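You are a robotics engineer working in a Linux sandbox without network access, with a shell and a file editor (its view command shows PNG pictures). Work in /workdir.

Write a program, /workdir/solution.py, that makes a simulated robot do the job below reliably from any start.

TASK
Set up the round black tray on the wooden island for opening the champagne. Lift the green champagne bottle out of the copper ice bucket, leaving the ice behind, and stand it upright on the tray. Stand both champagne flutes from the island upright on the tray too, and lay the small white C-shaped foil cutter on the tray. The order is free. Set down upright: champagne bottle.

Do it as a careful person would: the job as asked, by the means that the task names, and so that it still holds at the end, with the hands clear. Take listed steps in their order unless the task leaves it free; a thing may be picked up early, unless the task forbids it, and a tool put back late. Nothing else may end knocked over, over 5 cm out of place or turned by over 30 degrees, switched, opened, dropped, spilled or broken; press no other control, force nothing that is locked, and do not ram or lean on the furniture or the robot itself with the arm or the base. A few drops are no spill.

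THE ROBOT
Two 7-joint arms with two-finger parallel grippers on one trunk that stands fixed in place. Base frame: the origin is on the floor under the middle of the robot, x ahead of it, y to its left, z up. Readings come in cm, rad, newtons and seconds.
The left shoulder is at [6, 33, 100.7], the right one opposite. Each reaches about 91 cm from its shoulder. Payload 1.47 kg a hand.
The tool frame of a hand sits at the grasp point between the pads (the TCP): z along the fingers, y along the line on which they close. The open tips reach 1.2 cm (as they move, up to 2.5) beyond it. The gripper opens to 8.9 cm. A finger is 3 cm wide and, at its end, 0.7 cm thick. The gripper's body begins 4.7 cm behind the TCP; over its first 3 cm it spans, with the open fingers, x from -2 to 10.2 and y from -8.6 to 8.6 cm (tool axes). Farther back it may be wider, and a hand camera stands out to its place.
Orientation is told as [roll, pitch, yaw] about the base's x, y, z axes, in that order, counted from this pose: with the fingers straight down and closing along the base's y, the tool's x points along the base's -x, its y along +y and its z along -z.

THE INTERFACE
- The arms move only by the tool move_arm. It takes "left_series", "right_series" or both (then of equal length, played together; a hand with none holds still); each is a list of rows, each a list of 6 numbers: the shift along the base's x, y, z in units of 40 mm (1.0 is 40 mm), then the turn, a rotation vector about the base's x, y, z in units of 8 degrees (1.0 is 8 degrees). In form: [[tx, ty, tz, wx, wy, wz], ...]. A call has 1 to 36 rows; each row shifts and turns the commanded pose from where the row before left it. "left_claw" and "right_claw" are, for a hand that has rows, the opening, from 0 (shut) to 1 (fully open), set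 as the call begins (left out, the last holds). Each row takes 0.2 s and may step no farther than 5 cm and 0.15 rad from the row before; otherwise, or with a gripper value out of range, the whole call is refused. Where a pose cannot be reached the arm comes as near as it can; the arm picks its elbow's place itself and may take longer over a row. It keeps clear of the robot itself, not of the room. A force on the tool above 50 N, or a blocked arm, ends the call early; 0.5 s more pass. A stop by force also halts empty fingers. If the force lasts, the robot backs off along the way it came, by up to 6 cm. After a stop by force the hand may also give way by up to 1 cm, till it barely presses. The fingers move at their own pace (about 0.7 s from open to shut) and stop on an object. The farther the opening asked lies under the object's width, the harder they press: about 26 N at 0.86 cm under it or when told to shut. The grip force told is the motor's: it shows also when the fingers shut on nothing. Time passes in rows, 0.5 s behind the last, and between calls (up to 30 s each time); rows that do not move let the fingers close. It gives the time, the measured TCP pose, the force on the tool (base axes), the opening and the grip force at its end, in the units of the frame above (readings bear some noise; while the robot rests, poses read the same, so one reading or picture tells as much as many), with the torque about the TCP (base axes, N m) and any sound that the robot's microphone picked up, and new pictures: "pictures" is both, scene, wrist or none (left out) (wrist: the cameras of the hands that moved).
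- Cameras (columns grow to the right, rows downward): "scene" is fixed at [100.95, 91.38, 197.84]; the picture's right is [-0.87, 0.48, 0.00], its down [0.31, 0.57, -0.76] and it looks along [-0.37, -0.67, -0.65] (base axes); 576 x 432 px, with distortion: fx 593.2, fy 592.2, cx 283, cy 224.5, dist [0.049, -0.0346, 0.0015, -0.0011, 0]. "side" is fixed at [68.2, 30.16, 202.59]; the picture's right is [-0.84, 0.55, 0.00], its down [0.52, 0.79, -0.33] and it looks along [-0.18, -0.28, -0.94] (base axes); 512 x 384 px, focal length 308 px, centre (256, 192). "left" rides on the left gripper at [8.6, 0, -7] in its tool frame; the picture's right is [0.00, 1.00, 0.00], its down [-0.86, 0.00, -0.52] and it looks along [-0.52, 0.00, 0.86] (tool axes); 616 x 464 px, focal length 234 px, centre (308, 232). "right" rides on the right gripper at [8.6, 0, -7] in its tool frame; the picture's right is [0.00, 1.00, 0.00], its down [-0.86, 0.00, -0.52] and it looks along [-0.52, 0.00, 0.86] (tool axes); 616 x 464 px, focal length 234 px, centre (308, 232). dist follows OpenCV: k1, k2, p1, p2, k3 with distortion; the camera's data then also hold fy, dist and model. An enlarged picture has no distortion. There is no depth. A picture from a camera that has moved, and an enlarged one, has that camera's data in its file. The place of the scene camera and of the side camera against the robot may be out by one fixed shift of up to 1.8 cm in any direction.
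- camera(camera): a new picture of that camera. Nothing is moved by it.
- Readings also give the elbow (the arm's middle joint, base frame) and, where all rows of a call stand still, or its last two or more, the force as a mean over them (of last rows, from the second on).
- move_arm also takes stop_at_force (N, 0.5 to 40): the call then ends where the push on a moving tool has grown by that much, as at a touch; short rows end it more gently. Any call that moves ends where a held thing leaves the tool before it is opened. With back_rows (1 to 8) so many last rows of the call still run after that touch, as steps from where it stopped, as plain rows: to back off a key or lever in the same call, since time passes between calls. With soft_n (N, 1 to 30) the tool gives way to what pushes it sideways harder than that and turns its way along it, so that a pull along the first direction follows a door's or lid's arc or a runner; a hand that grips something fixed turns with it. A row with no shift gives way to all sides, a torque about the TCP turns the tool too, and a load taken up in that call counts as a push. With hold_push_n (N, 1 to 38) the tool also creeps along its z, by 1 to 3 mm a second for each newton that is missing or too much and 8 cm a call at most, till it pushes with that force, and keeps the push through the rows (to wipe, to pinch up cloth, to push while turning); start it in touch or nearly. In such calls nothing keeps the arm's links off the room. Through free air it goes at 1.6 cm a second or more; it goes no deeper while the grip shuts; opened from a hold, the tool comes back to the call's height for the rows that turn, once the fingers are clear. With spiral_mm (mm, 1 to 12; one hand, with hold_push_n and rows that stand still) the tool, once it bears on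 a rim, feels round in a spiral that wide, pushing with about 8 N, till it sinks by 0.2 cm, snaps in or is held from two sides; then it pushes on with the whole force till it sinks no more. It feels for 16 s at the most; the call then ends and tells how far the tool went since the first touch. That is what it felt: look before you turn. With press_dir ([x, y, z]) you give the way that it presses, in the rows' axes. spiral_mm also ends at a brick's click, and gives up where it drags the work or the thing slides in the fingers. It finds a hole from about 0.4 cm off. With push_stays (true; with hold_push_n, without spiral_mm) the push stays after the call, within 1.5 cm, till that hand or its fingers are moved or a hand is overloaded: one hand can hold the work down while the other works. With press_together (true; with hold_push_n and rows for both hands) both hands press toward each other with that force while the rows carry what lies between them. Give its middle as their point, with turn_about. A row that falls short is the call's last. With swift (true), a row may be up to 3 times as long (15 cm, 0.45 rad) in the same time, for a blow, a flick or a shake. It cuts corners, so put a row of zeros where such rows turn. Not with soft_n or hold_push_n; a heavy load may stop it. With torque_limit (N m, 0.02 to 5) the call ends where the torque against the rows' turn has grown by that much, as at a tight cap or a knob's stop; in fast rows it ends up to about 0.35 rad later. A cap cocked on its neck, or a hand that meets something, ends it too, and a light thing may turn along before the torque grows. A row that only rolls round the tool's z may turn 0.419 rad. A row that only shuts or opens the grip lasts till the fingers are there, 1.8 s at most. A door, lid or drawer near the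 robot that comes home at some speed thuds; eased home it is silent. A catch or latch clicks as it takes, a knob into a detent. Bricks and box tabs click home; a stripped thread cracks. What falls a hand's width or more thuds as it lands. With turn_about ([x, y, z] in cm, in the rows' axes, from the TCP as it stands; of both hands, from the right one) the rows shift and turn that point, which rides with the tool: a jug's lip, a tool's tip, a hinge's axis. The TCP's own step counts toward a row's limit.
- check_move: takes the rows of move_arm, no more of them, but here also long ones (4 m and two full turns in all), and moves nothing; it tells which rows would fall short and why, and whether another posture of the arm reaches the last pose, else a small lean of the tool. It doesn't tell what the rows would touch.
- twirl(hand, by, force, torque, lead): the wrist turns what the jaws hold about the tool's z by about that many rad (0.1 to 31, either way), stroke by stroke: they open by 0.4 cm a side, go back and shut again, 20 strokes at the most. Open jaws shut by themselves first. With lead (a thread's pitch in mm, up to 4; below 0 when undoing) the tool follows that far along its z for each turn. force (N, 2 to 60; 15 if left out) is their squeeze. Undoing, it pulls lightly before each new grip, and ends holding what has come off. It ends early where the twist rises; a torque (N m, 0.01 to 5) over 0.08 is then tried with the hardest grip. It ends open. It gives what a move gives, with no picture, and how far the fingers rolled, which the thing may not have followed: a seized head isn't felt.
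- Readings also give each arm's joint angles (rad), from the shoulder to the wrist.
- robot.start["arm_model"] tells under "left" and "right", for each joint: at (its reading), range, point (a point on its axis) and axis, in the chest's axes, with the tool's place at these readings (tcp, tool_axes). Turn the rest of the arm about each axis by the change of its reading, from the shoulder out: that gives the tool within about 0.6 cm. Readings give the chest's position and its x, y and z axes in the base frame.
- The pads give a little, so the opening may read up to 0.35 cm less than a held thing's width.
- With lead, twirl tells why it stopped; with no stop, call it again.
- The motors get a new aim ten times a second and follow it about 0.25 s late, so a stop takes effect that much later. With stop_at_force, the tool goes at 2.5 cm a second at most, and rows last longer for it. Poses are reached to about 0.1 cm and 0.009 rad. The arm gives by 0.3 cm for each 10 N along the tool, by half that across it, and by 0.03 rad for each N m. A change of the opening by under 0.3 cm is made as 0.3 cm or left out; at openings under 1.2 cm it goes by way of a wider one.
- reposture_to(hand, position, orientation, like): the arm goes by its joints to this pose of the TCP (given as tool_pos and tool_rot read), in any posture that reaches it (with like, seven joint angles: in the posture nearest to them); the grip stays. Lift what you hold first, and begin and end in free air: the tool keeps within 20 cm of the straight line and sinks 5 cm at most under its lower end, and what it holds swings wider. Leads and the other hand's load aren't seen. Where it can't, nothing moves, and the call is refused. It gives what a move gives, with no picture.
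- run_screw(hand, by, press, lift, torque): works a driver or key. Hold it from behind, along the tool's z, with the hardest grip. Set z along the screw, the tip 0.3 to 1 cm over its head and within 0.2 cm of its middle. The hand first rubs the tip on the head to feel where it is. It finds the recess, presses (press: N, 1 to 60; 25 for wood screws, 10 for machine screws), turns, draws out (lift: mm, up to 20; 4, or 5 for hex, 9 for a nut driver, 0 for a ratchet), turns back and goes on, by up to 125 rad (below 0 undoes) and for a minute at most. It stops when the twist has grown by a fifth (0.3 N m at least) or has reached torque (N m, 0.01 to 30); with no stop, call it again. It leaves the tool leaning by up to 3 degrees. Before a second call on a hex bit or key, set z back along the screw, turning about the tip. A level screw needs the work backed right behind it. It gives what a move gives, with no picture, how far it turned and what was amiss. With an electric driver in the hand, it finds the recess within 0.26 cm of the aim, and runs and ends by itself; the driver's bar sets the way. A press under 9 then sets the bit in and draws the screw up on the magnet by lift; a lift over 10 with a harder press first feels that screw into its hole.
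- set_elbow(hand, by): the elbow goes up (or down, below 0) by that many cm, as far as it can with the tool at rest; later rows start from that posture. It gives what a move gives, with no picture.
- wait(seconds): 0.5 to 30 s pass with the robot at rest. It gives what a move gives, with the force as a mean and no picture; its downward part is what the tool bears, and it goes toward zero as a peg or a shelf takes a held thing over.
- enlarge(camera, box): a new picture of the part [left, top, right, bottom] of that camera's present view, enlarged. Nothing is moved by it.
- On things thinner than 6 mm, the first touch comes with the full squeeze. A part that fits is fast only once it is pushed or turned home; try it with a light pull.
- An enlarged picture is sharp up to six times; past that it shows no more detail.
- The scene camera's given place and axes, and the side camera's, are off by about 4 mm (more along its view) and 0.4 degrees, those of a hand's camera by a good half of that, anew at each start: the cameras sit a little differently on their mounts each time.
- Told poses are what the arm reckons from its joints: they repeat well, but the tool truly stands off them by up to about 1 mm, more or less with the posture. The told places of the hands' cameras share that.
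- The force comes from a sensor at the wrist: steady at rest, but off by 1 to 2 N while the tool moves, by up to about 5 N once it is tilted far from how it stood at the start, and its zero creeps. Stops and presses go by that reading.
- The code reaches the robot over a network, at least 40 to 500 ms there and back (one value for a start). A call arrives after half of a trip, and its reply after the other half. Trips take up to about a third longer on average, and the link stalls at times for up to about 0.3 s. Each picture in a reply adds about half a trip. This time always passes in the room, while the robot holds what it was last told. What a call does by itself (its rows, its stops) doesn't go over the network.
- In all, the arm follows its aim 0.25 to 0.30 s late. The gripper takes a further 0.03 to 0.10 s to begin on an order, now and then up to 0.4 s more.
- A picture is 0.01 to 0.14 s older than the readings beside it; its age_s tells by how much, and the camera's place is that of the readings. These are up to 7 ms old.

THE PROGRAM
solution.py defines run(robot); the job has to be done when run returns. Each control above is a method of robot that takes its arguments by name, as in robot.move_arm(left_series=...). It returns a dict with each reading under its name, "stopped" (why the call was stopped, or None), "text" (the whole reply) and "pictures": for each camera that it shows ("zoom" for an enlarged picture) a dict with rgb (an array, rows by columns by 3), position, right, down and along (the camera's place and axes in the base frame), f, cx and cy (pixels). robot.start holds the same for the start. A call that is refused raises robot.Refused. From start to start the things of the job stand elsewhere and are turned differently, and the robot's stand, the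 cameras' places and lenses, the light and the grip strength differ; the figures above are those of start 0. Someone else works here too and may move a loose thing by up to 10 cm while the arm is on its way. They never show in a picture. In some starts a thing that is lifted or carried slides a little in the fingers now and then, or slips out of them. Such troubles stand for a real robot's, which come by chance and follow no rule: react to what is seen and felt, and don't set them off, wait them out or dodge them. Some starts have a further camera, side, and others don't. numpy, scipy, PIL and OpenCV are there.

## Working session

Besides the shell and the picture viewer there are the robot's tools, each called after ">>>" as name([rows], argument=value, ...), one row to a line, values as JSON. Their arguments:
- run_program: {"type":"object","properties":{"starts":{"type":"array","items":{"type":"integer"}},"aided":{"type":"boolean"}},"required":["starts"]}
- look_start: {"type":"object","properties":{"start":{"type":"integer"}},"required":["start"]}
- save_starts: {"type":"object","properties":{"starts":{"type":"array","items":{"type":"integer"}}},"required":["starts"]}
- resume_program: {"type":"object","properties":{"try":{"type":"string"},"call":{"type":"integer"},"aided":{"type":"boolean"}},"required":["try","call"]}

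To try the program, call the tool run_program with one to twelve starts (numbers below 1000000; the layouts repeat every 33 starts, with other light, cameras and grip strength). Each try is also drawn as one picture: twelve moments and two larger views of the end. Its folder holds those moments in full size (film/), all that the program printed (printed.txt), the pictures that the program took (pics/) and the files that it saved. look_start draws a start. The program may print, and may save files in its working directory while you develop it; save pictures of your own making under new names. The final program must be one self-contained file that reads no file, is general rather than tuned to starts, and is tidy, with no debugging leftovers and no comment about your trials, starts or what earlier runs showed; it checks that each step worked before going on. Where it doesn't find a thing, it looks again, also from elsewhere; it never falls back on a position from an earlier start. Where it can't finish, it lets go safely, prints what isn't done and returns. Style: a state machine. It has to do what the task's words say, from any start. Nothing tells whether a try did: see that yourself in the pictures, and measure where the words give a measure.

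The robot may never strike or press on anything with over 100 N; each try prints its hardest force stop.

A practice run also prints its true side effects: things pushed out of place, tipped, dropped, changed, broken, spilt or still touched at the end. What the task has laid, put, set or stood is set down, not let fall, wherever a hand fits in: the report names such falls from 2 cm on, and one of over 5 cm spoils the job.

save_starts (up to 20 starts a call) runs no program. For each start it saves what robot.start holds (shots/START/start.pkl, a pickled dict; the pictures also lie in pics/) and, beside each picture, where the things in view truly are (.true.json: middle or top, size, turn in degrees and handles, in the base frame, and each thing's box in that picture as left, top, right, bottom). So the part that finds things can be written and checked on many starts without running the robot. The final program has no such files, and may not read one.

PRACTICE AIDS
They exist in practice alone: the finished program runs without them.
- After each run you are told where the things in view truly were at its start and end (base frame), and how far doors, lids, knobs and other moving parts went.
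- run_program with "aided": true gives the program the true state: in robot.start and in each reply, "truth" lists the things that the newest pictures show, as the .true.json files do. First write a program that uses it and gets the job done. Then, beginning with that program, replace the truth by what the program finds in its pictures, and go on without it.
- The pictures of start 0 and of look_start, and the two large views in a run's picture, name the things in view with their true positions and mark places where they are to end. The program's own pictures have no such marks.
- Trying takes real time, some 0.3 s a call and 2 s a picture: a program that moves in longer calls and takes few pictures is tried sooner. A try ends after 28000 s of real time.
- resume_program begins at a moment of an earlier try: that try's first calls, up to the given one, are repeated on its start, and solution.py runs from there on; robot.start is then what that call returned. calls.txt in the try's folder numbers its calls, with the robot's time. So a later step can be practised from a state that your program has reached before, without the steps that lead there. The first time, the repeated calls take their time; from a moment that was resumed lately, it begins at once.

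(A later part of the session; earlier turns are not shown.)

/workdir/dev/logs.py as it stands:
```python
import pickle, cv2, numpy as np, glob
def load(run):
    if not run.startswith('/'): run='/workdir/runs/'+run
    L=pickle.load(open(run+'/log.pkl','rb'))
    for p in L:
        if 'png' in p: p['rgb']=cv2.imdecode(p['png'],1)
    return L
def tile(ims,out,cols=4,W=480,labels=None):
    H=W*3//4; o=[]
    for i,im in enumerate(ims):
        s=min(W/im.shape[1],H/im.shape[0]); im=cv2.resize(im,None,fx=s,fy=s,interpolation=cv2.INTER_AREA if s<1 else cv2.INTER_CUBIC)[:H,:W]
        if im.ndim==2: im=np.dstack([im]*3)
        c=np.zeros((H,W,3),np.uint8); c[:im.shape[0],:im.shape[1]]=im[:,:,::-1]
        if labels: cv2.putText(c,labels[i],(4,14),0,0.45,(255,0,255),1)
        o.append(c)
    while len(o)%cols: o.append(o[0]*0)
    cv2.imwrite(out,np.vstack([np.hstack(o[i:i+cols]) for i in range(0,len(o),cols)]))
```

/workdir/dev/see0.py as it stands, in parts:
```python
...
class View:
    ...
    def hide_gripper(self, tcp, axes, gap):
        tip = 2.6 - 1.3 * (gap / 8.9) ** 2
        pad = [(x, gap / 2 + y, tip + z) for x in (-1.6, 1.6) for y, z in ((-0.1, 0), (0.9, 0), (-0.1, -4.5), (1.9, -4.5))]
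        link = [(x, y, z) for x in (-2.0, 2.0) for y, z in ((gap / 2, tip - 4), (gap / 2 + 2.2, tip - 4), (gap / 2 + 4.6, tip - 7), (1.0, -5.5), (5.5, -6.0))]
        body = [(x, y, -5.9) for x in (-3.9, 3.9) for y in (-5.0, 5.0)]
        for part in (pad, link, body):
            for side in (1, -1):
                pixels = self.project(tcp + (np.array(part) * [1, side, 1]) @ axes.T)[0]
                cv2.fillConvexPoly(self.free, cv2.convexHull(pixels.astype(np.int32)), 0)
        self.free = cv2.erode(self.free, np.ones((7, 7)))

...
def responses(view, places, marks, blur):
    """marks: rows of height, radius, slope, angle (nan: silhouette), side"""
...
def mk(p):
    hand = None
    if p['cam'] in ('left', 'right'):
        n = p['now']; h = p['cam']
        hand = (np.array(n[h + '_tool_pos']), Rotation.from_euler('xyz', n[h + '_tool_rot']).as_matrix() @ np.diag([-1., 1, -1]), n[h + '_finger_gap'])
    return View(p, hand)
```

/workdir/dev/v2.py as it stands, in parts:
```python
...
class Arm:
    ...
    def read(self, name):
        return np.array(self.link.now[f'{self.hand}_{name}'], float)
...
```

```bash
cd /workdir; cat /tmp/summ.txt | head -50; python3 -c "
import sys; sys.path.insert(0,'dev')
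from logs import *
L=load('009_start3')
for p in L: print(p['cam'],p['tag'],p['rgb'].shape, p.get('age_s'), [ (t['name'][-6:],t['centre']) for t in (p['truth'] or [])][:0])
print(L[0].keys()); print(L[5]['truth'])
"
```

```text
== 0 ['scene', 'right', 'left', 'side'] L [34.12, 19.22, 122.88] R [37.45, -11.53, 122.93] chest [-0.0, -0.01, 100.68] scene [100.95  91.38 197.84]
    champagne bottle (62.1, -34.0, 112.0) [8.8, 8.8, 30.0] 90.0 0 [97.0, 127.0] 
    champagne flute (56.0, 39.0, 102.3) [7.4, 7.4, 28.6] -168.0 0 [88.0, 116.6] 
    champagne flute (75.4, 37.4, 102.3) [7.4, 7.4, 28.6] -120.0 0 [88.0, 116.6] 
    copper ice bucket (62.2, -34.3, 99.3) [26.1, 22.4, 22.5] 86.0 0 [88.0, 110.5] 
    foil cutter (54.8, 19.3, 88.6) [5.6, 3.5, 1.1] 90.0 0 [88.0, 89.1] 
    foil cutter jaw (57.8, 18.9, 88.6) None None None None -0.0
    foil hood (62.6, -33.9, 127.3) [4.0, 4.8, 4.3] 90.0 0 [125.1, 129.4] 
    round tray (74.0, 5.0, 89.2) [35.0, 35.0, 2.4] 90.0 0 [88.0, 90.4] 
== 1 ['scene', 'right', 'left', 'side'] L [32.55, 21.81, 122.9] R [37.94, -9.5, 122.99] chest [0.01, -0.02, 100.71] scene [ 89.75 -53.11 190.83]
    champagne bottle (57.0, -39.0, 112.0) [8.8, 8.8, 30.0] 90.0 0 [97.0, 127.0] 
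    champagne flute (54.7, 41.0, 102.3) [7.4, 7.4, 28.6] 3.0 0 [88.0, 116.6] 
    champagne flute (87.6, 37.7, 102.3) [7.4, 7.4, 28.6] 33.0 0 [88.0, 116.6] 
    copper ice bucket (57.2, -39.3, 99.3) [26.1, 22.4, 22.5] 86.0 0 [88.0, 110.5] 
    foil cutter (54.5, 24.0, 88.6) [5.6, 3.5, 1.1] -65.0 0 [88.0, 89.1] 
    foil cutter jaw (51.6, 23.1, 88.6) None None None None -0.0
    foil hood (57.6, -38.9, 127.3) [4.0, 4.8, 4.3] 90.0 0 [125.1, 129.4] 
    round tray (69.0, 0.0, 89.2) [35.0, 35.0, 2.4] 90.0 0 [88.0, 90.4] 
== 2 ['scene', 'right', 'left', 'side'] L [27.93, 15.72, 128.41] R [30.98, -8.24, 127.26] chest [0.01, -0.01, 100.69] scene [ 63.29  64.4  186.54]
    champagne bottle (57.1, -39.0, 112.0) [8.8, 8.8, 30.0] 90.0 0 [97.0, 127.0] 
    champagne flute (64.7, 41.0, 102.3) [7.4, 7.4, 28.6] -59.0 0 [88.0, 116.6] 
    champagne flute (76.5, 33.9, 102.3) [7.4, 7.4, 28.6] 105.0 0 [88.0, 116.6] 
    foil cutter (47.3, 23.5, 88.6) [5.6, 3.5, 1.1] 134.0 0 [88.0, 89.1] 
    foil hood (57.6, -38.9, 127.3) [4.0, 4.8, 4.3] 90.0 0 [125.1, 129.4] 
    round tray (69.0, 0.0, 89.2) [35.0, 35.0, 2.4] 90.0 0 [88.0, 90.4] 
== 3 ['scene', 'right', 'left', 'side'] L [36.61, 13.91, 122.88] R [36.28, -14.71, 122.9] chest [0.01, -0.0, 100.71] scene [107.73 -94.15 194.62]
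    champagne bottle (57.0, -44.0, 112.0) [8.8, 8.8, 30.0] 90.0 0 [97.0, 127.0] 
    champagne flute (59.2, 21.2, 102.3) [7.4, 7.4, 28.6] -85.0 0 [88.0, 116.6] 
    champagne flute (76.0, 25.8, 102.3) [7.4, 7.4, 28.6] -118.0 0 [88.0, 116.6] 
    copper ice bucket (57.2, -44.3, 99.3) [26.1, 22.4, 22.5] 86.0 0 [88.0, 110.5] 
    foil cutter (60.8, 31.2, 88.6) [5.6, 3.5, 1.1] -84.0 0 [88.0, 89.1] 
    foil cutter jaw (57.8, 31.3, 88.6) None None None None -0.0
    foil hood (57.6, -43.9, 127.3) [4.0, 4.8, 4.3] 90.0 0 [125.1, 129.4] 
    round tray (69.0, -5.0, 89.2) [35.0, 35.0, 2.4] 90.0 0 [88.0, 90.4] 
== 4 ['scene', 'right', 'left', 'side'] L [35.18, 17.29, 122.89] R [30.29, -10.55, 125.25] chest [0.01, 0.03, 100.69] scene [122.25 -23.   175.63]
    champagne bottle (57.1, -39.0, 112.0) [8.8, 8.8, 30.0] 90.0 0 [97.0, 127.0] 
    champagne flute (52.8, 34.5, 102.3) [7.4, 7.4, 28.6] -99.0 0 [88.0, 116.6] 
    champagne flute (67.4, 23.9, 102.3) [7.4, 7.4, 28.6] 101.0 0 [88.0, 116.6] 
    foil cutter (47.2, 5.8, 88.6) [5.6, 3.5, 1.1] -1.0 0 [88.0, 89.1] 
    foil cutter jaw (46.8, 2.8, 88.6) None None None None -0.0
    foil hood (57.6, -38.9, 127.3) [4.0, 4.8, 4.3] 90.0 0 [125.1, 129.4] 
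    round tray (69.0, 0.0, 89.2) [35.0, 35.0, 2.4] 90.0 0 [88.0, 90.4] 
== 5 ['scene', 'right', 'left', 'side'] L [34.89, 17.82, 122.88] R [30.63, -9.46, 125.98] chest [-0.01, -0.0, 100.71] scene [ 79.81 -79.36 165.61]
    champagne bottle (57.1, -44.0, 112.0) [8.8, 8.8, 30.0] 90.0 0 [97.0, 127.0] 
    champagne flute (51.2, 35.0, 102.3) [7.4, 7.4, 28.6] -89.0 0 [88.0, 116.6] 
    champagne flute (66.7, 33.9, 102.3) [7.4, 7.4, 28.6] -133.0 0 [88.0, 116.6] 
    foil cutter (49.8, 9.3, 88.6) [5.6, 3.5, 1.1] 90.0 0 [88.0, 89.1] 
    foil cutter jaw (52.8, 8.9, 88.6) None None None None -0.0
    foil hood (57.6, -43.9, 127.3) [4.0, 4.8, 4.3] 90.0 0 [125.1, 129.4] 
    round tray (69.0, -5.0, 89.2) [35.0, 35.0, 2.4] 90.0 0 [88.0, 90.4] 
scene start (432, 576, 3) 0.039 []
right start (464, 616, 3) 0.044 []
left start (464, 616, 3) 0.051 []
side start (384, 512, 3) 0.026 []
left survey (464, 616, 3) 0.037 []
right survey (464, 616, 3) 0.05 []
scene survey (432, 576, 3) 0.036 []
side survey (384, 512, 3) 0.033 []
left survey2 (464, 616, 3) 0.024 []
right survey2 (464, 616, 3) 0.037 []
right bottle standoff (464, 616, 3) 0.044 []
right bottle around (464, 616, 3) 0.043 []
right bottle grip (464, 616, 3) 0.022 []
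right bottle lift (464, 616, 3) 0.05 []
left bottle tray (464, 616, 3) 0.031 []
scene bottle tray (432, 576, 3) 0.02 []
right bottle carry (464, 616, 3) 0.028 []
right bottle down (464, 616, 3) 0.045 []
right bottle placed (464, 616, 3) 0.05 []
left flute standoff (464, 616, 3) 0.024 []
left flute around (464, 616, 3) 0.023 []
left flute grip (464, 616, 3) 0.025 []
left flute lift (464, 616, 3) 0.04 []
right flute tray (464, 616, 3) 0.033 []
scene flute tray (432, 576, 3) 0.026 []
left flute carry (464, 616, 3) 0.045 []
left flute lost (464, 616, 3) 0.031 []
right flute lost (464, 616, 3) 0.044 []
scene flute lost (432, 576, 3) 0.05 []
left flute lost (464, 616, 3) 0.03 []
left cutter standoff (464, 616, 3) 0.045 []
left cutter around (464, 616, 3) 0.032 []
left cutter around (464, 616, 3) 0.04 []
left cutter grip (464, 616, 3) 0.019 []
left cutter lift (464, 616, 3) 0.031 []
right cutter tray (464, 616, 3) 0.024 []
scene cutter tray (432, 576, 3) 0.043 []
left cutter carry (464, 616, 3) 0.018 []
left cutter down (464, 616, 3) 0.023 []
left cutter placed (464, 616, 3) 0.02 []
left flute standoff (464, 616, 3) 0.03 []
left flute around (464, 616, 3) 0.049 []
left flute grip (464, 616, 3) 0.031 []
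left flute lift (464, 616, 3) 0.02 []
right flute tray (464, 616, 3) 0.046 []
scene flute tray (432, 576, 3) 0.042 []
left flute carry (464, 616, 3) 0.031 []
left flute down (464, 616, 3) 0.041 []
left flute placed (464, 616, 3) 0.036 []
left flute standoff (464, 616, 3) 0.029 []
left flute standoff (464, 616, 3) 0.046 []
left flute around (464, 616, 3) 0.025 []
left flute grip (464, 616, 3) 0.047 []
left flute lift (464, 616, 3) 0.036 []
left flute lost (464, 616, 3) 0.024 []
right flute lost (464, 616, 3) 0.027 []
scene flute lost (432, 576, 3) 0.023 []
left flute lost (464, 616, 3) 0.037 []
left flute standoff (464, 616, 3) 0.027 []
left flute around (464, 616, 3) 0.026 []
left flute grip (464, 616, 3) 0.024 []
left flute lift (464, 616, 3) 0.036 []
right flute tray (464, 616, 3) 0.049 []
scene flute tray (432, 576, 3) 0.045 []
left flute carry (464, 616, 3) 0.04 []
left flute down (464, 616, 3) 0.028 []
left flute placed (464, 616, 3) 0.022 []
left final (464, 616, 3) 0.05 []
right final (464, 616, 3) 0.052 []
scene final (432, 576, 3) 0.025 []
side final (384, 512, 3) 0.032 []
dict_keys(['position', 'right', 'down', 'along', 'f', 'cx', 'cy', 'fy', 'dist', 'model', 'age_s', 'cam', 'tag', 'truth', 'now', 'png', 'rgb'])
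[{'name': 'champagne bottle', 'centre': [57.0, -44.0, 112.0], 'size': [8.8, 8.8, 30.0], 'yaw': 90.0, 'tilt': 0, 'foot_top_z': [97.0, 127.0]}, {'name': 'round tray', 'centre': [69.0, -5.0, 89.2], 'size': [35.0, 35.0, 2.4], 'yaw': 90.0, 'tilt': 0, 'foot_top_z': [88.0, 90.4]}, {'name': 'foil cutter', 'centre': [60.8, 31.2, 88.6], 'size': [5.6, 3.5, 1.1], 'yaw': -84.0, 'tilt': 0, 'foot_top_z': [88.0, 89.1]}, {'name': 'champagne flute', 'centre': [59.2, 21.2, 102.3], 'size': [7.4, 7.4, 28.6], 'yaw': -85.0, 'tilt': 0, 'foot_top_z': [88.0, 116.6]}, {'name': 'champagne flute', 'centre': [76.0, 25.8, 102.3], 'size': [7.4, 7.4, 28.6], 'yaw': -118.0, 'tilt': 0, 'foot_top_z': [88.0, 116.6]}, {'name': 'foil hood', 'centre': [57.6, -43.9, 127.3], 'size': [4.0, 4.8, 4.3], 'yaw': 90.0, 'tilt': 0, 'foot_top_z': [125.1, 129.4]}, {'name': 'right bucket ring handle', 'centre': [58.0, -32.2, 103.3], 'handles': [[58.0, -32.2, 99.9]], 'moves': 'turns', 'axis': [1.0, -0.07, 0.0], 'pivot': [58.0, -32.2, 106.7], 'now': 0.1, 'shut_open': [0.0, 150.0]}]
```

View /workdir/start0/pics/000_scene.png

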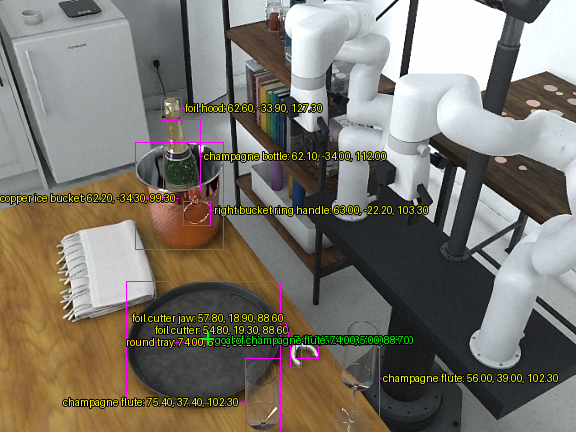

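```bash
cd /workdir; mkdir -p /tmp/v; python3 -c "
import sys; sys.path.insert(0,'dev')
from logs import *
ims=[];lab=[]
for r in ['009_start3','009_start13']:
    L=load(r)
    for p in L:
        if p['tag'] in('survey','survey2') and p['cam'] in ('left','right','scene'): ims.append(p['rgb']); lab.append(r+p['tag']+p['cam'])
    p=[p for p in L if p['tag']=='flute standoff'][0]; ims.append(p['rgb']); lab.append('standoff')
tile(ims,'/tmp/v/a.png',3,616,lab)
"
```

```text
(no output)
```

View /tmp/v/a.png

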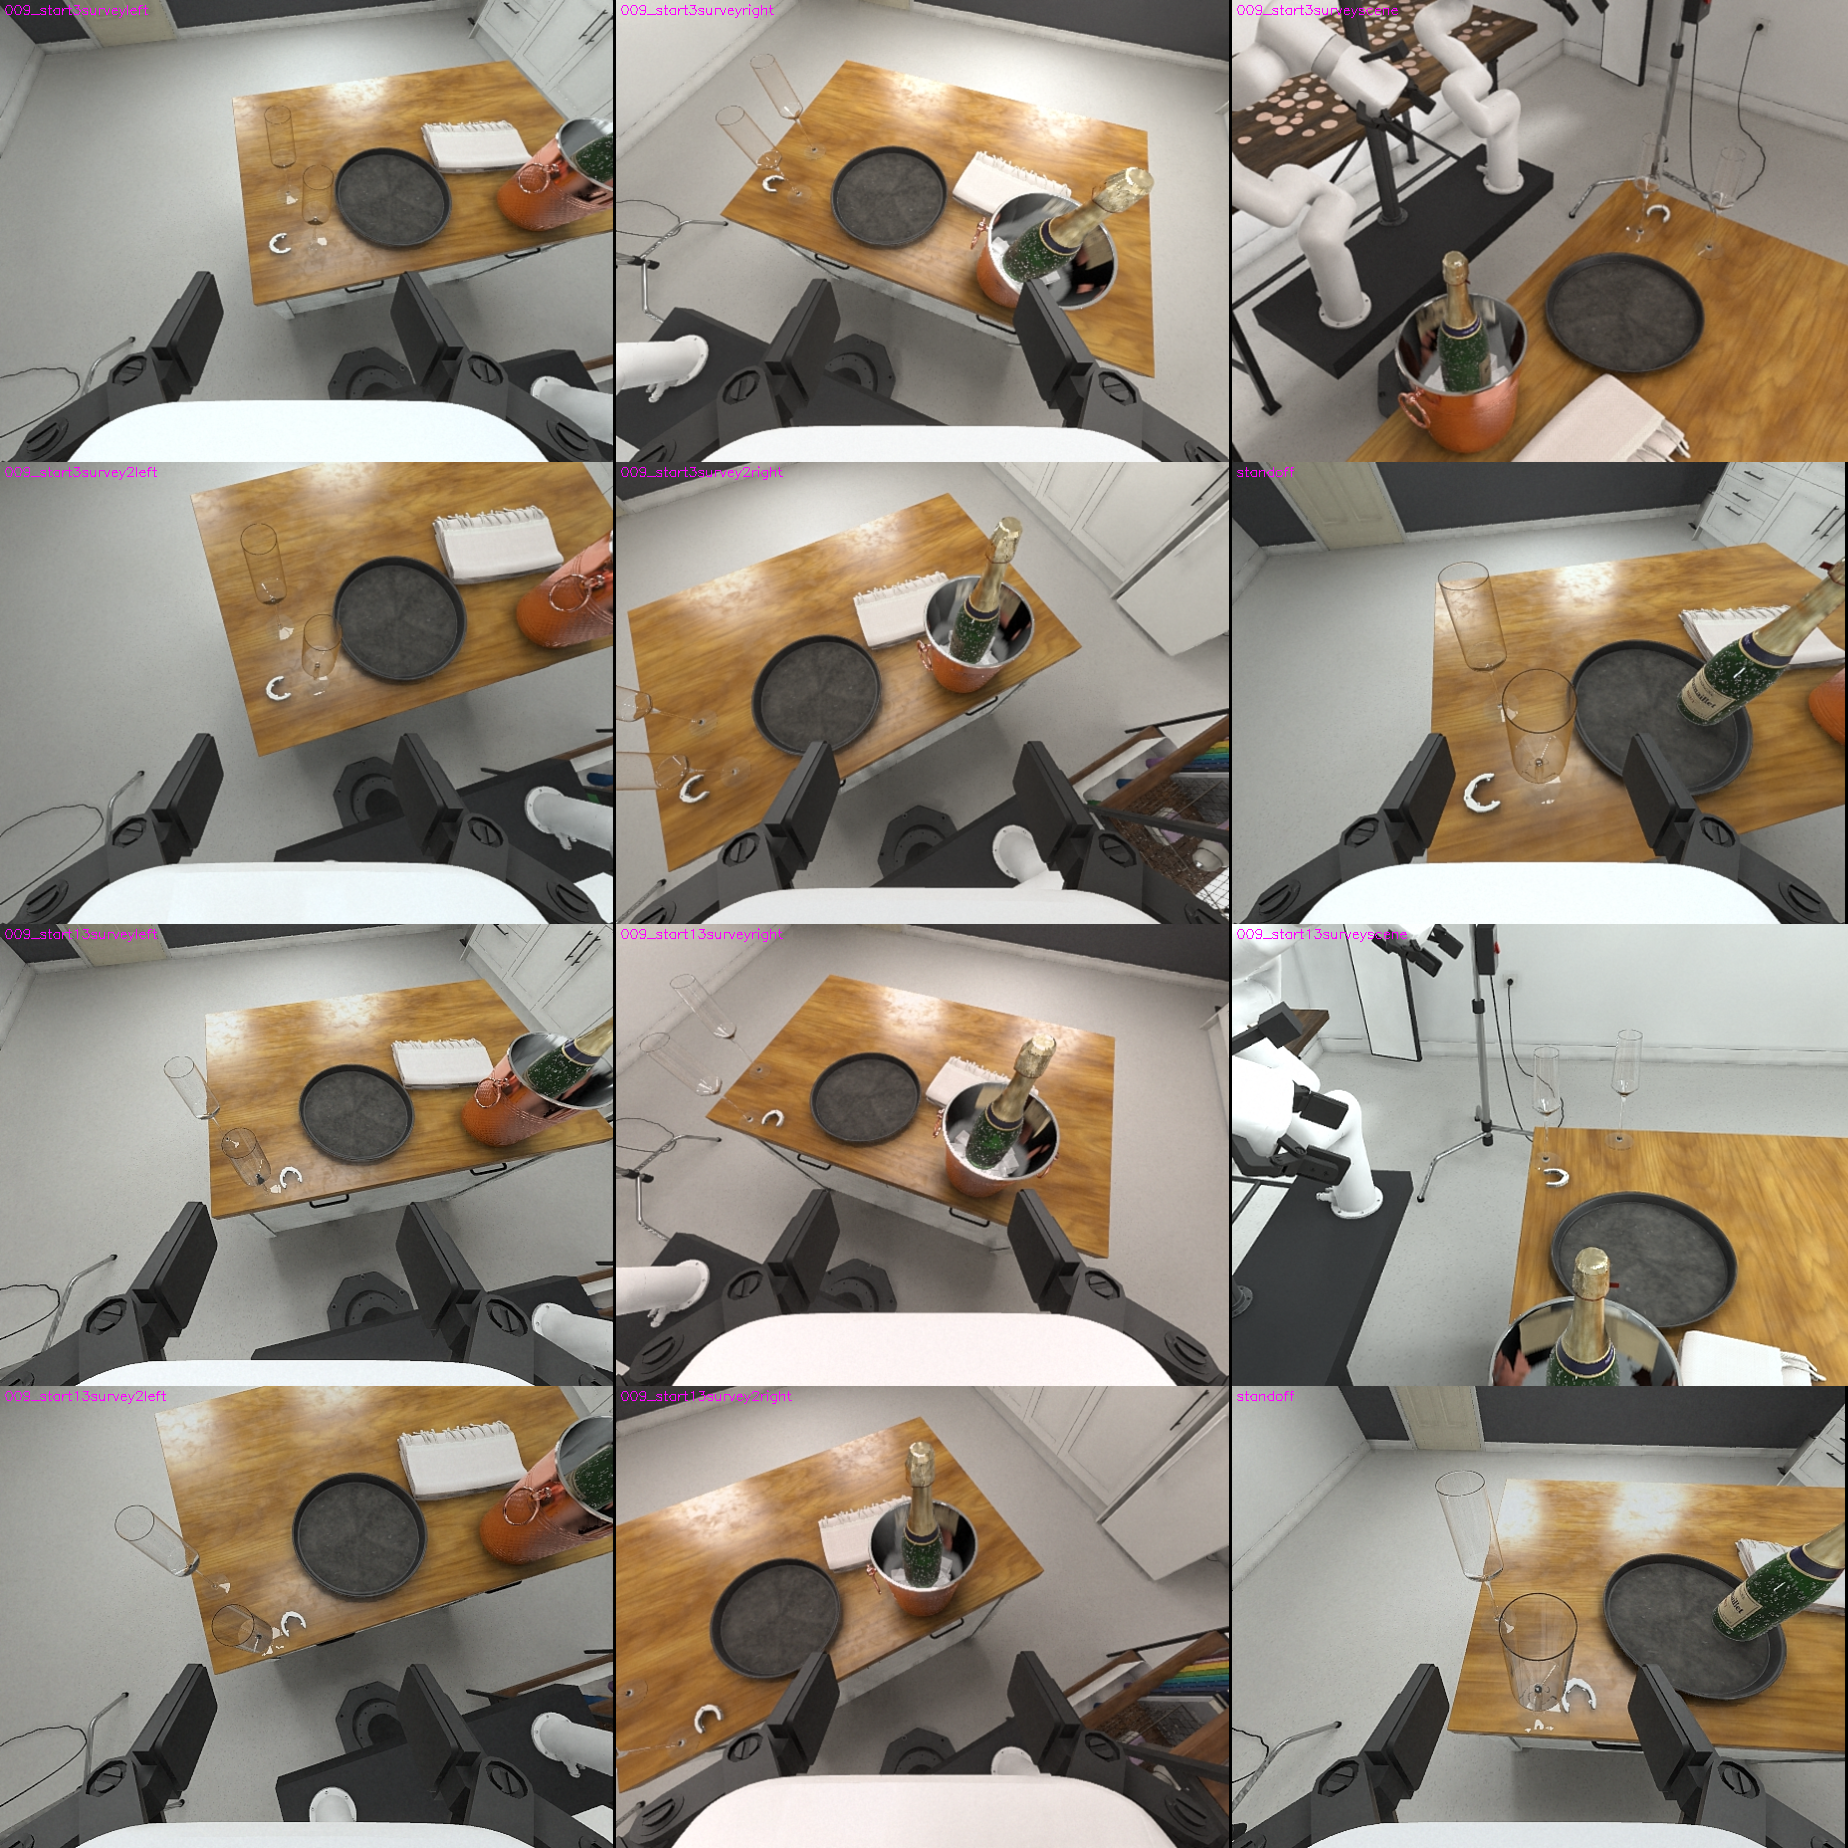

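```bash
cd /workdir; python3 - <<'E'
import re
s=open('dev/see0.py').read()
s=s.replace("body = [(x, y, -5.9) for x in (-3.9, 3.9) for y in (-5.0, 5.0)]","body = [(x, y, z) for x in (0.0, 3.8) for y in (0.0, 4.2) for z in (-4.7, -7.5)]")
s=s.replace("((gap / 2, tip - 4), (gap / 2 + 2.2, tip - 4), (gap / 2 + 4.6, tip - 7), (1.0, -5.5), (5.5, -6.0))","((gap / 2, tip - 4), (gap / 2 + 1.9, tip - 4.6), (gap / 2 + 3.9, tip - 7.6), (1.0, -5.5), (5.0, -6.5))")
open('dev/see0.py','w').write(s)
import sys; sys.path.insert(0,'dev')
from logs import *
from see0 import *
ims=[];lab=[]
for r in ['009_start3','009_start13','009_start27']:
    L=load(r)
    for tag,cam in [('survey','right'),('flute lift','left'),('cutter standoff','left'),('bottle lift','right')]:
        p=[p for p in L if p['tag']==tag and p['cam']==cam][0]
        v=mk(p); im=p['rgb'].copy()
        e=cv2.morphologyEx(v.free,cv2.MORPH_GRADIENT,np.ones((2,2)))>0; im[e]=(0,255,0)
        ims.append(im); lab.append(r+tag)
        h=cam; n=p['now']; R=Rotation.from_euler('xyz', n[h + '_tool_rot']).as_matrix() @ np.diag([-1., 1, -1])
        print(np.round(R.T@(np.array(p['position'])-n[h+'_tool_pos']),2),np.round(R.T@p['along'],2),p['f'],p['cx'],p['cy'])
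tile(ims,'/tmp/v/a.png',4,460,lab)
E
```

```text
[ 8.47  0.05 -6.93] [-0.52 -0.    0.86] 234.2 308.0 232.0
[ 8.65 -0.12 -7.03] [-0.52 -0.    0.86] 234.2 308.0 232.0
[ 8.63 -0.13 -7.  ] [-0.52 -0.    0.85] 234.2 308.0 232.0
[ 8.48  0.02 -6.96] [-0.52 -0.    0.86] 234.2 308.0 232.0
[ 8.51  0.05 -6.95] [-0.52  0.    0.86] 234.2 308.0 232.0
[ 8.59 -0.1  -7.01] [-0.52 -0.    0.86] 234.2 308.0 232.0
[ 8.64 -0.07 -7.02] [-0.52  0.    0.86] 234.2 308.0 232.0
[ 8.54  0.02 -6.97] [-0.52  0.    0.86] 234.2 308.0 232.0
[ 8.49  0.   -6.97] [-0.52  0.    0.86] 234.2 308.0 232.0
[ 8.64 -0.11 -7.04] [-0.52  0.    0.86] 234.2 308.0 232.0
[ 8.63 -0.09 -6.98] [-0.52 -0.    0.86] 234.2 308.0 232.0
[ 8.48  0.06 -6.95] [-0.52  0.    0.86] 234.2 308.0 232.0
```

View /tmp/v/a.png

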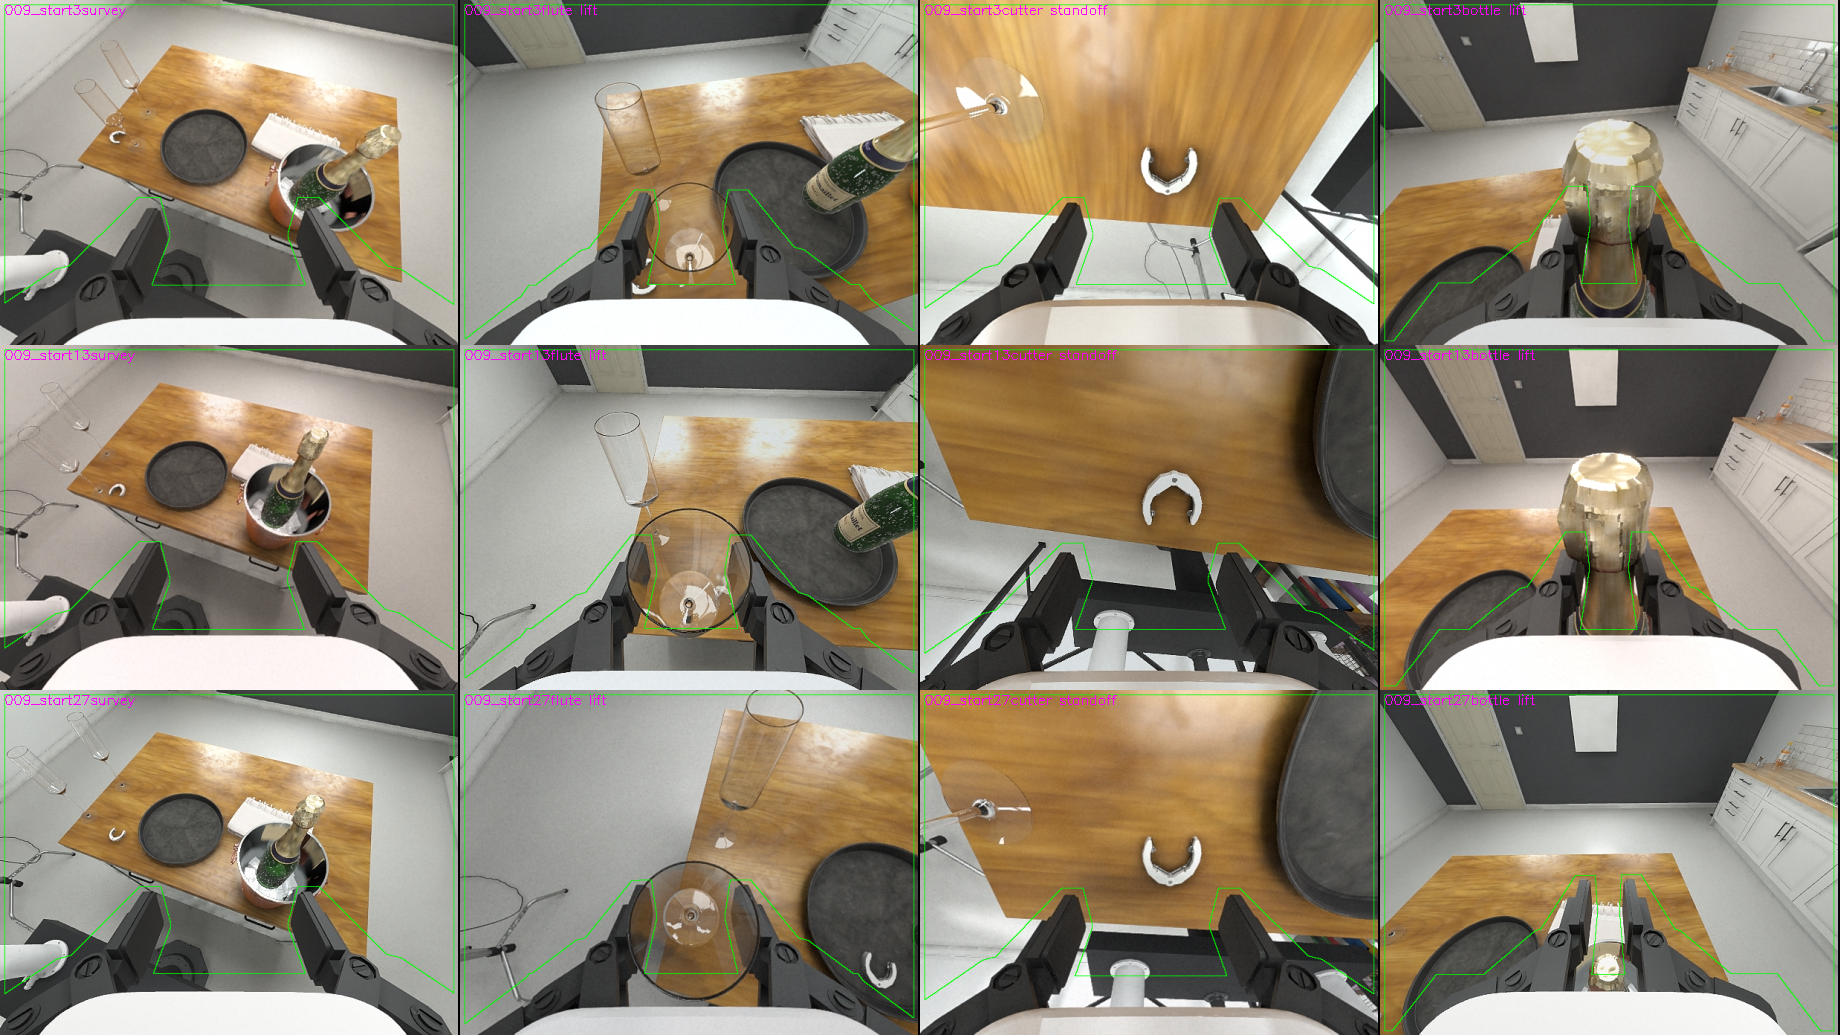

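```bash
cd /workdir; cat > dev/learn1.py <<'E'
import sys; sys.path.insert(0,'/workdir/dev')
from logs import *
from see0 import *
import glob
runs=[r for r in sorted(glob.glob('/workdir/runs/00[789]_*'))]
nan=np.nan
def prof(h): return np.interp(h,[0,0.3,0.8,1.5,12.5,13,15,28.5],[3.7,3.0,0.6,0.3,0.3,0.4,3.1,2.65])
marks=[];names=[]
for h in np.arange(2,28.1,1.0):
    for dr in (-0.3,-0.15,0,0.15,0.3):
        for s in (1,-1): marks.append((h,max(prof(h)+dr,0),(prof(h+.1)-prof(h-.1))/.2,nan,s)); names.append(('sil',h,dr))
for h,r in [(28.5,2.65),(28.5,2.55),(28.5,2.75),(28.3,2.65),(28.7,2.65),(15,3.1),(15.5,3.1),(14.5,2.9),(14.5,2.6),(14,2.0),(16,3.1),(0.1,3.7),(0.3,3.6),(0.6,0.7),(13,0.6),(13.5,0.8)]:
    for a in np.radians(np.arange(15,180,30)):
        for s in (1,-1): marks.append((h,r,0,a,s)); names.append(('ring',(h,r),int(round(np.degrees(a)))))
marks=np.array(marks)
acc={}
for r in runs:
    L=load(r)
    for p in L:
        if p['cam'] not in('left','right') or not p.get('truth'): continue
        fl=[t for t in p['truth'] if t['name']=='champagne flute' and t['tilt']==0]
        if not fl: continue
        v=mk(p)
        for t in fl:
            pl=np.array([t['centre'][:2]+t['foot_top_z'][:1]])
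            d=np.linalg.norm(pl[0]+[0,0,25]-v.position)
            g=np.stack(np.meshgrid(np.arange(-3,4)*.15,np.arange(-3,4)*.15,[0]),-1).reshape(-1,3)
            a,s,px=responses(v,pl+g,marks,0.6)
            w=np.array([ (n[0]=='sil' and n[2]==0 and n[1]>15) or (n[0]=='ring' and n[1]==(28.5,2.65)) for n in names])
            if (s[24]*w).sum()<0.6*w.sum(): continue
            b=((a*s)@w).argmax()
            k='near' if d<25 else 'mid' if d<50 else 'far'
            acc.setdefault(k,[]).append((a[b]*s[b],s[b],g[b]))
for k,v in acc.items():
    A=sum(x[0] for x in v);S=sum(x[1] for x in v)
    print('==',k,len(v),np.mean([x[2] for x in v],0),np.std([x[2] for x in v],0))
    tab={}
    for n,a,s in zip(names,A,S):
        e=tab.setdefault((n[0],n[1]),{}).setdefault(n[2],[0,0]); e[0]+=a;e[1]+=s
    for n,e in tab.items(): print(n[0],np.round(n[1],1),' '.join('%5.2f'%(x[0]/max(x[1],1)) for x in e.values()),end=' | ' if n[0]=='sil' and int(n[1])%3!=1 else '\n')
E
python3 dev/learn1.py
```

```text
== mid 147 [0.11326531 0.21836735 0.        ] [0.26453184 0.23618867 0.        ]
sil 2.0  0.01  0.03  0.06  0.09  0.11 | sil 3.0  0.16  0.17  0.18  0.18  0.15 | sil 4.0  0.21  0.21  0.22  0.21  0.17
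sil 5.0  0.16  0.17  0.17  0.16  0.11 | sil 6.0  0.08  0.08  0.08  0.07  0.03 | sil 7.0  0.00  0.01  0.01  0.01 -0.01
sil 8.0  0.01  0.02  0.03  0.03  0.00 | sil 9.0  0.03  0.03  0.04  0.03 -0.00 | sil 10.0 -0.05 -0.04 -0.03 -0.03 -0.05
sil 11.0 -0.20 -0.17 -0.13 -0.10 -0.11 | sil 12.0 -0.18 -0.16 -0.10 -0.08 -0.11 | sil 13.0  0.20  0.22  0.24  0.25  0.25
sil 14.0  0.51  0.43  0.44  0.33  0.25 | sil 15.0  0.40  0.31  0.18  0.07 -0.01 | sil 16.0  0.44  0.53  0.57  0.55  0.44
sil 17.0  0.49  0.59  0.63  0.61  0.50 | sil 18.0  0.53  0.60  0.64  0.62  0.49 | sil 19.0  0.56  0.62  0.65  0.61  0.48
sil 20.0  0.56  0.62  0.65  0.60  0.46 | sil 21.0  0.57  0.63  0.65  0.60  0.44 | sil 22.0  0.58  0.64  0.67  0.62  0.44
sil 23.0  0.55  0.62  0.66  0.61  0.43 | sil 24.0  0.53  0.61  0.65  0.59  0.40 | sil 25.0  0.50  0.60  0.65  0.59  0.40
sil 26.0  0.46  0.56  0.64  0.60  0.40 | sil 27.0  0.40  0.50  0.60  0.55  0.35 | sil 28.0  0.42  0.50  0.57  0.53  0.34
ring [28.5  2.6]  0.53  0.50  0.55  0.59  0.61  0.59
ring [28.5  2.6]  0.53  0.51  0.55  0.56  0.58  0.57
ring [28.5  2.8]  0.49  0.44  0.54  0.59  0.61  0.58
ring [28.3  2.6]  0.43  0.42  0.57  0.54  0.54  0.50
ring [28.7  2.6]  0.49  0.49  0.51  0.59  0.57  0.54
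ring [15.   3.1]  0.32  0.31  0.41  0.38  0.13  0.19
ring [15.5  3.1]  0.46  0.39  0.47  0.44  0.18  0.26
ring [14.5  2.9]  0.25  0.27  0.34  0.22 -0.03  0.06
ring [14.5  2.6]  0.36  0.24  0.14  0.04 -0.07  0.03
ring [14.  2.]  0.25  0.08 -0.14 -0.15 -0.11  0.01
ring [16.   3.1]  0.44  0.35  0.49  0.48  0.12  0.20
ring [0.1 3.7]  0.20  0.30  0.29  0.19  0.19  0.14
ring [0.3 3.6]  0.16  0.25  0.27  0.18  0.19  0.14
ring [0.6 0.7]  0.23  0.18  0.12  0.09  0.01 -0.02
ring [13.   0.6]  0.21  0.00 -0.16 -0.07  0.22  0.35
ring [13.5  0.8]  0.23 -0.00 -0.20 -0.12  0.08  0.20
== far 225 [0.08466667 0.09866667 0.        ] [0.32082948 0.29028415 0.        ]
sil 2.0 -0.17 -0.16 -0.13 -0.09 -0.06 | sil 3.0 -0.00 -0.00  0.00  0.01  0.00 | sil 4.0 -0.03 -0.02 -0.02 -0.02 -0.03
sil 5.0 -0.03 -0.03 -0.03 -0.03 -0.04 | sil 6.0  0.07  0.07  0.07  0.06  0.04 | sil 7.0  0.10  0.10  0.09  0.08  0.06
sil 8.0  0.15  0.15  0.14  0.12  0.09 | sil 9.0  0.21  0.20  0.19  0.16  0.11 | sil 10.0  0.19  0.19  0.17  0.14  0.09
sil 11.0  0.05  0.05  0.06  0.06  0.05 | sil 12.0 -0.05 -0.04 -0.02  0.01  0.02 | sil 13.0  0.07  0.10  0.14  0.18  0.22
sil 14.0  0.56  0.55  0.52  0.49  0.44 | sil 15.0  0.38  0.34  0.29  0.23  0.16 | sil 16.0  0.28  0.33  0.36  0.36  0.32
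sil 17.0  0.31  0.37  0.41  0.41  0.37 | sil 18.0  0.38  0.42  0.44  0.43  0.38 | sil 19.0  0.39  0.42  0.45  0.44  0.38
sil 20.0  0.39  0.43  0.44  0.43  0.36 | sil 21.0  0.40  0.44  0.46  0.44  0.37 | sil 22.0  0.42  0.45  0.47  0.44  0.37
sil 23.0  0.42  0.45  0.46  0.43  0.35 | sil 24.0  0.42  0.45  0.47  0.44  0.37 | sil 25.0  0.42  0.45  0.46  0.43  0.34
sil 26.0  0.44  0.47  0.48  0.45  0.36 | sil 27.0  0.30  0.38  0.43  0.42  0.34 | sil 28.0  0.23  0.31  0.39  0.42  0.35
ring [28.5  2.6]  0.31  0.35  0.30  0.37  0.42  0.38
ring [28.5  2.6]  0.32  0.36  0.31  0.36  0.42  0.37
ring [28.5  2.8]  0.30  0.32  0.29  0.36  0.42  0.38
ring [28.3  2.6]  0.24  0.28  0.35  0.30  0.40  0.34
ring [28.7  2.6]  0.30  0.36  0.23  0.38  0.39  0.36
ring [15.   3.1]  0.24  0.30  0.23  0.08  0.00  0.00
ring [15.5  3.1]  0.39  0.39  0.29  0.22  0.08  0.14
ring [14.5  2.9]  0.19  0.22  0.15 -0.13 -0.12 -0.09
ring [14.5  2.6]  0.24  0.33  0.16 -0.25 -0.13 -0.11
ring [14.  2.]  0.26  0.36  0.12 -0.43 -0.13 -0.04
ring [16.   3.1]  0.45  0.44  0.31  0.29  0.05  0.13
ring [0.1 3.7]  0.35  0.27  0.26  0.25  0.26  0.17
ring [0.3 3.6]  0.32  0.26  0.26  0.26  0.26  0.17
ring [0.6 0.7]  0.38  0.24  0.09 -0.03  0.06  0.27
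ring [13.   0.6]  0.29  0.23 -0.07 -0.35  0.09  0.40
ring [13.5  0.8]  0.38  0.29 -0.07 -0.40  0.08  0.30
== near 165 [0.11090909 0.11545455 0.        ] [0.20083709 0.21947722 0.        ]
sil 2.0  0.26  0.26  0.26  0.25  0.22 | sil 3.0  0.36  0.35  0.34  0.31  0.27 | sil 4.0  0.39  0.39  0.37  0.34  0.29
sil 5.0  0.36  0.36  0.34  0.31  0.26 | sil 6.0  0.28  0.28  0.27  0.25  0.21 | sil 7.0  0.21  0.21  0.19  0.19  0.17
sil 8.0  0.16  0.15  0.13  0.13  0.13 | sil 9.0  0.10  0.08  0.07  0.08  0.09 | sil 10.0  0.01  0.01  0.02  0.07  0.10
sil 11.0 -0.06 -0.04  0.03  0.11  0.14 | sil 12.0 -0.17 -0.12 -0.00  0.09  0.09 | sil 13.0  0.34  0.29  0.22  0.14  0.12
sil 14.0  0.00  0.00  0.00  0.00  0.00 | sil 15.0  0.10 -0.03 -0.06 -0.07 -0.07 | sil 16.0  0.37  0.49  0.61  0.58  0.36
sil 17.0  0.39  0.52  0.64  0.61  0.41 | sil 18.0  0.41  0.52  0.65  0.59  0.34 | sil 19.0  0.42  0.52  0.64  0.57  0.31
sil 20.0  0.41  0.52  0.63  0.54  0.26 | sil 21.0  0.40  0.51  0.64  0.53  0.25 | sil 22.0  0.38  0.50  0.63  0.51  0.23
sil 23.0  0.39  0.50  0.64  0.49  0.19 | sil 24.0  0.38  0.50  0.62  0.47  0.16 | sil 25.0  0.34  0.50  0.63  0.46  0.16
sil 26.0  0.31  0.48  0.63  0.41  0.09 | sil 27.0  0.27  0.46  0.60  0.36  0.08 | sil 28.0  0.23  0.44  0.58  0.35  0.06
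ring [28.5  2.6]  0.64  0.63  0.63  0.60  0.61  0.61
ring [28.5  2.6]  0.60  0.54  0.57  0.54  0.55  0.54
ring [28.5  2.8]  0.50  0.52  0.51  0.56  0.59  0.61
ring [28.3  2.6]  0.47  0.53  0.64  0.55  0.47  0.44
ring [28.7  2.6]  0.57  0.57  0.58  0.57  0.55  0.56
ring [15.   3.1]  0.31  0.40  0.48  0.19  0.25  0.26
ring [15.5  3.1]  0.34  0.44  0.52  0.27  0.35  0.37
ring [14.5  2.9]  0.19  0.32  0.34 -0.05 -0.04  0.06
ring [14.5  2.6]  0.02  0.17  0.17 -0.12 -0.07  0.01
ring [14.  2.] -0.09  0.06  0.07 -0.15 -0.04 -0.01
ring [16.   3.1]  0.29  0.44  0.55  0.30  0.32  0.37
ring [0.1 3.7]  0.13  0.23  0.23  0.13  0.00  0.08
ring [0.3 3.6]  0.10  0.18  0.22  0.12 -0.00  0.08
ring [0.6 0.7] -0.04  0.00  0.16  0.28  0.11 -0.24
ring [13.   0.6]  0.04  0.09  0.12  0.09  0.35  0.45
ring [13.5  0.8] -0.05  0.02  0.01 -0.07  0.14  0.22
```

```bash
cd /workdir; cat > dev/learn2.py <<'E'
import sys; sys.path.insert(0,'/workdir/dev')
from logs import *
from see0 import *
import glob
runs=[r for r in sorted(glob.glob('/workdir/runs/00[789]_*'))]
nan=np.nan
def prof(h): return np.interp(h,[0,0.5,10,12,14,16,17.6,20,22,24,27.8,28.3,31,32.4],[4.2,4.4,4.4,4.25,3.9,3.3,2.85,2.2,1.8,1.6,1.6,1.9,2.05,1.6])
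def run(name,marks,names,wsel,cams=('left','right'),skip=('bottle grip','bottle lift','bottle carry','bottle down','bottle around')):
    marks=np.array(marks); acc=[]
    w=np.array([wsel(n) for n in names])
    for r in runs:
        for p in load(r):
            if p['cam'] not in cams or not p.get('truth') or p['tag'] in skip: continue
            if name=='round tray' and not p['tag'].startswith('survey'): continue
            fl=[t for t in p['truth'] if t['name']==name and t['tilt']==0]
            if not fl: continue
            v=mk(p); t=fl[0]
            pl=np.array([t['centre'][:2]+t['foot_top_z'][:1]])
            g=np.stack(np.meshgrid(np.arange(-3,4)*.15,np.arange(-3,4)*.15,[0]),-1).reshape(-1,3)
            a,s,px=responses(v,pl+g,marks,0.6)
            if (s[24]*w).sum()<0.6*w.sum(): continue
            b=((a*s)@w).argmax()
            acc.append((a[b]*s[b],s[b],g[b]))
    v=acc
    A=sum(x[0] for x in v);S=sum(x[1] for x in v)
    print('==',len(v),np.mean([x[2] for x in v],0),np.std([x[2] for x in v],0))
    tab={}
    for n,a,s in zip(names,A,S):
        e=tab.setdefault((n[0],n[1]),{}).setdefault(n[2],[0,0]); e[0]+=a;e[1]+=s
    for n,e in tab.items(): print(n[0],n[1],' '.join('%3d'%(100*x[0]/max(x[1],1)) for x in e.values()),end=' | ')
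    print()
marks=[];names=[]
for h in list(range(2,17,2))+list(range(17,28))+[28.5,29,30,31,31.5,32]:
    for dr in (-0.4,-0.2,0,0.2,0.4):
        for s in (1,-1): marks.append((h,prof(h)+dr,(prof(h+.1)-prof(h-.1))/.2,nan,s)); names.append(('s',h,dr))
for h,r in [(0.2,4.3),(15.8,3.35),(16,3.3),(16.3,3.2),(17.4,2.9),(17.7,2.85),(18,2.8),(28.1,1.8),(28.4,1.9),(32.4,1.5),(32.2,1.7),(32.0,1.8),(31.7,1.9),(31.4,2.0)]:
    for a in np.radians(np.arange(15,180,30)):
        for s in (1,-1): marks.append((h,r,0,a,s)); names.append(('r',(h,r),int(round(np.degrees(a)))))
run('champagne bottle',marks,names,lambda n:n[0]=='s' and n[2]==0 and n[1]>12)
marks=[];names=[]
for h,r in [(2.4,17.7),(2.4,17.5),(2.4,17.3),(2.4,17.1),(2.4,16.8),(0,17.5),(0,17),(0,16.5),(0,16),(0.4,16),(0.4,15.5),(1.2,17.2)]:
    for a in np.radians(np.arange(5,180,10)):
        for s in (1,-1): marks.append((h,r,0,a,s)); names.append(('r',(h,r),int(np.degrees(a)//30)))
run('round tray',marks,names,lambda n:n[1]==(2.4,17.5))
E
python3 dev/learn2.py
```

```text
== 178 [ 0.03792135 -0.02780899  0.        ] [0.28211213 0.25807025 0.        ]
s 2  48  60  68  66  53 | s 4  48  60  69  67  54 | s 6  50  60  66  64  50 | s 8  49  55  58  54  41 | s 10  53  58  56  46  29 | s 12  40  49  53  46  31 | s 14  14  25  38  47  45 | s 16   0  21  43  52  49 | s 17   1  12  31  50  50 | s 18  25  31  41  46  40 | s 19  39  47  56  52  37 | s 20  38  49  61  55  36 | s 21  39  49  62  55  33 | s 22  45  53  63  58  33 | s 23  43  52  61  46  17 | s 24  39  46  56  41  10 | s 25  39  48  55  32   5 | s 26  29  43  47  20   1 | s 27   4  22  30  17   8 | s 28.5  22  28  39  29  13 | s 29  22  27  37  26  10 | s 30  31  37  32  19   3 | s 31  37  37  22   6  -2 | s 31.5  32  41  31  11  -1 | s 32  27  39  33  16   3 | r (0.2,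 4.3)  53  58  56  14 -17   2 | r (15.8, 3.35)  14  23  36  42  -1 -26 | r (16, 3.3)  25  36  41  43   1 -26 | r (16.3, 3.2)  45  57  51  38   4 -26 | r (17.4, 2.9)  53  55  51  29   6 -27 | r (17.7, 2.85)  48  52  47  38   5 -28 | r (18, 2.8)  50  53  45  46   4 -29 | r (28.1, 1.8)  24  21  29   9  -9  -2 | r (28.4, 1.9)  23  19  32  13  -7   2 | r (32.4, 1.5)  31  18  14  29  28  31 | r (32.2, 1.7)  21   5  15  24  26  32 | r (32.0, 1.8)  18  -2  18  26  24  34 | r (31.7, 1.9)   9  -4  18  28  17  30 | r (31.4, 2.0)   0 -10  13  25   9  24 | 
== 67 [-0.0380597   0.16791045  0.        ] [0.26850742 0.26368535 0.        ]
r (2.4, 17.7)  59  67  59  66  71  71 | r (2.4, 17.5)  63  74  70  76  78  78 | r (2.4, 17.3)  65  77  77  80  82  81 | r (2.4, 17.1)  62  75  80  82  83  83 | r (2.4, 16.8)  54  67  79  80  79  79 | r (0, 17.5)  67  63  74  66  40  42 | r (0, 17)  58  73  76  59  61  68 | r (0, 16.5)  63  71  73  74  77  77 | r (0, 16)  59  59  65  62  58  56 | r (0.4, 16)  55  56  67  71  72  73 | r (0.4, 15.5)  48  40  36  35  42  46 | r (1.2, 17.2)  61  75  79  75  56  45 | 
```

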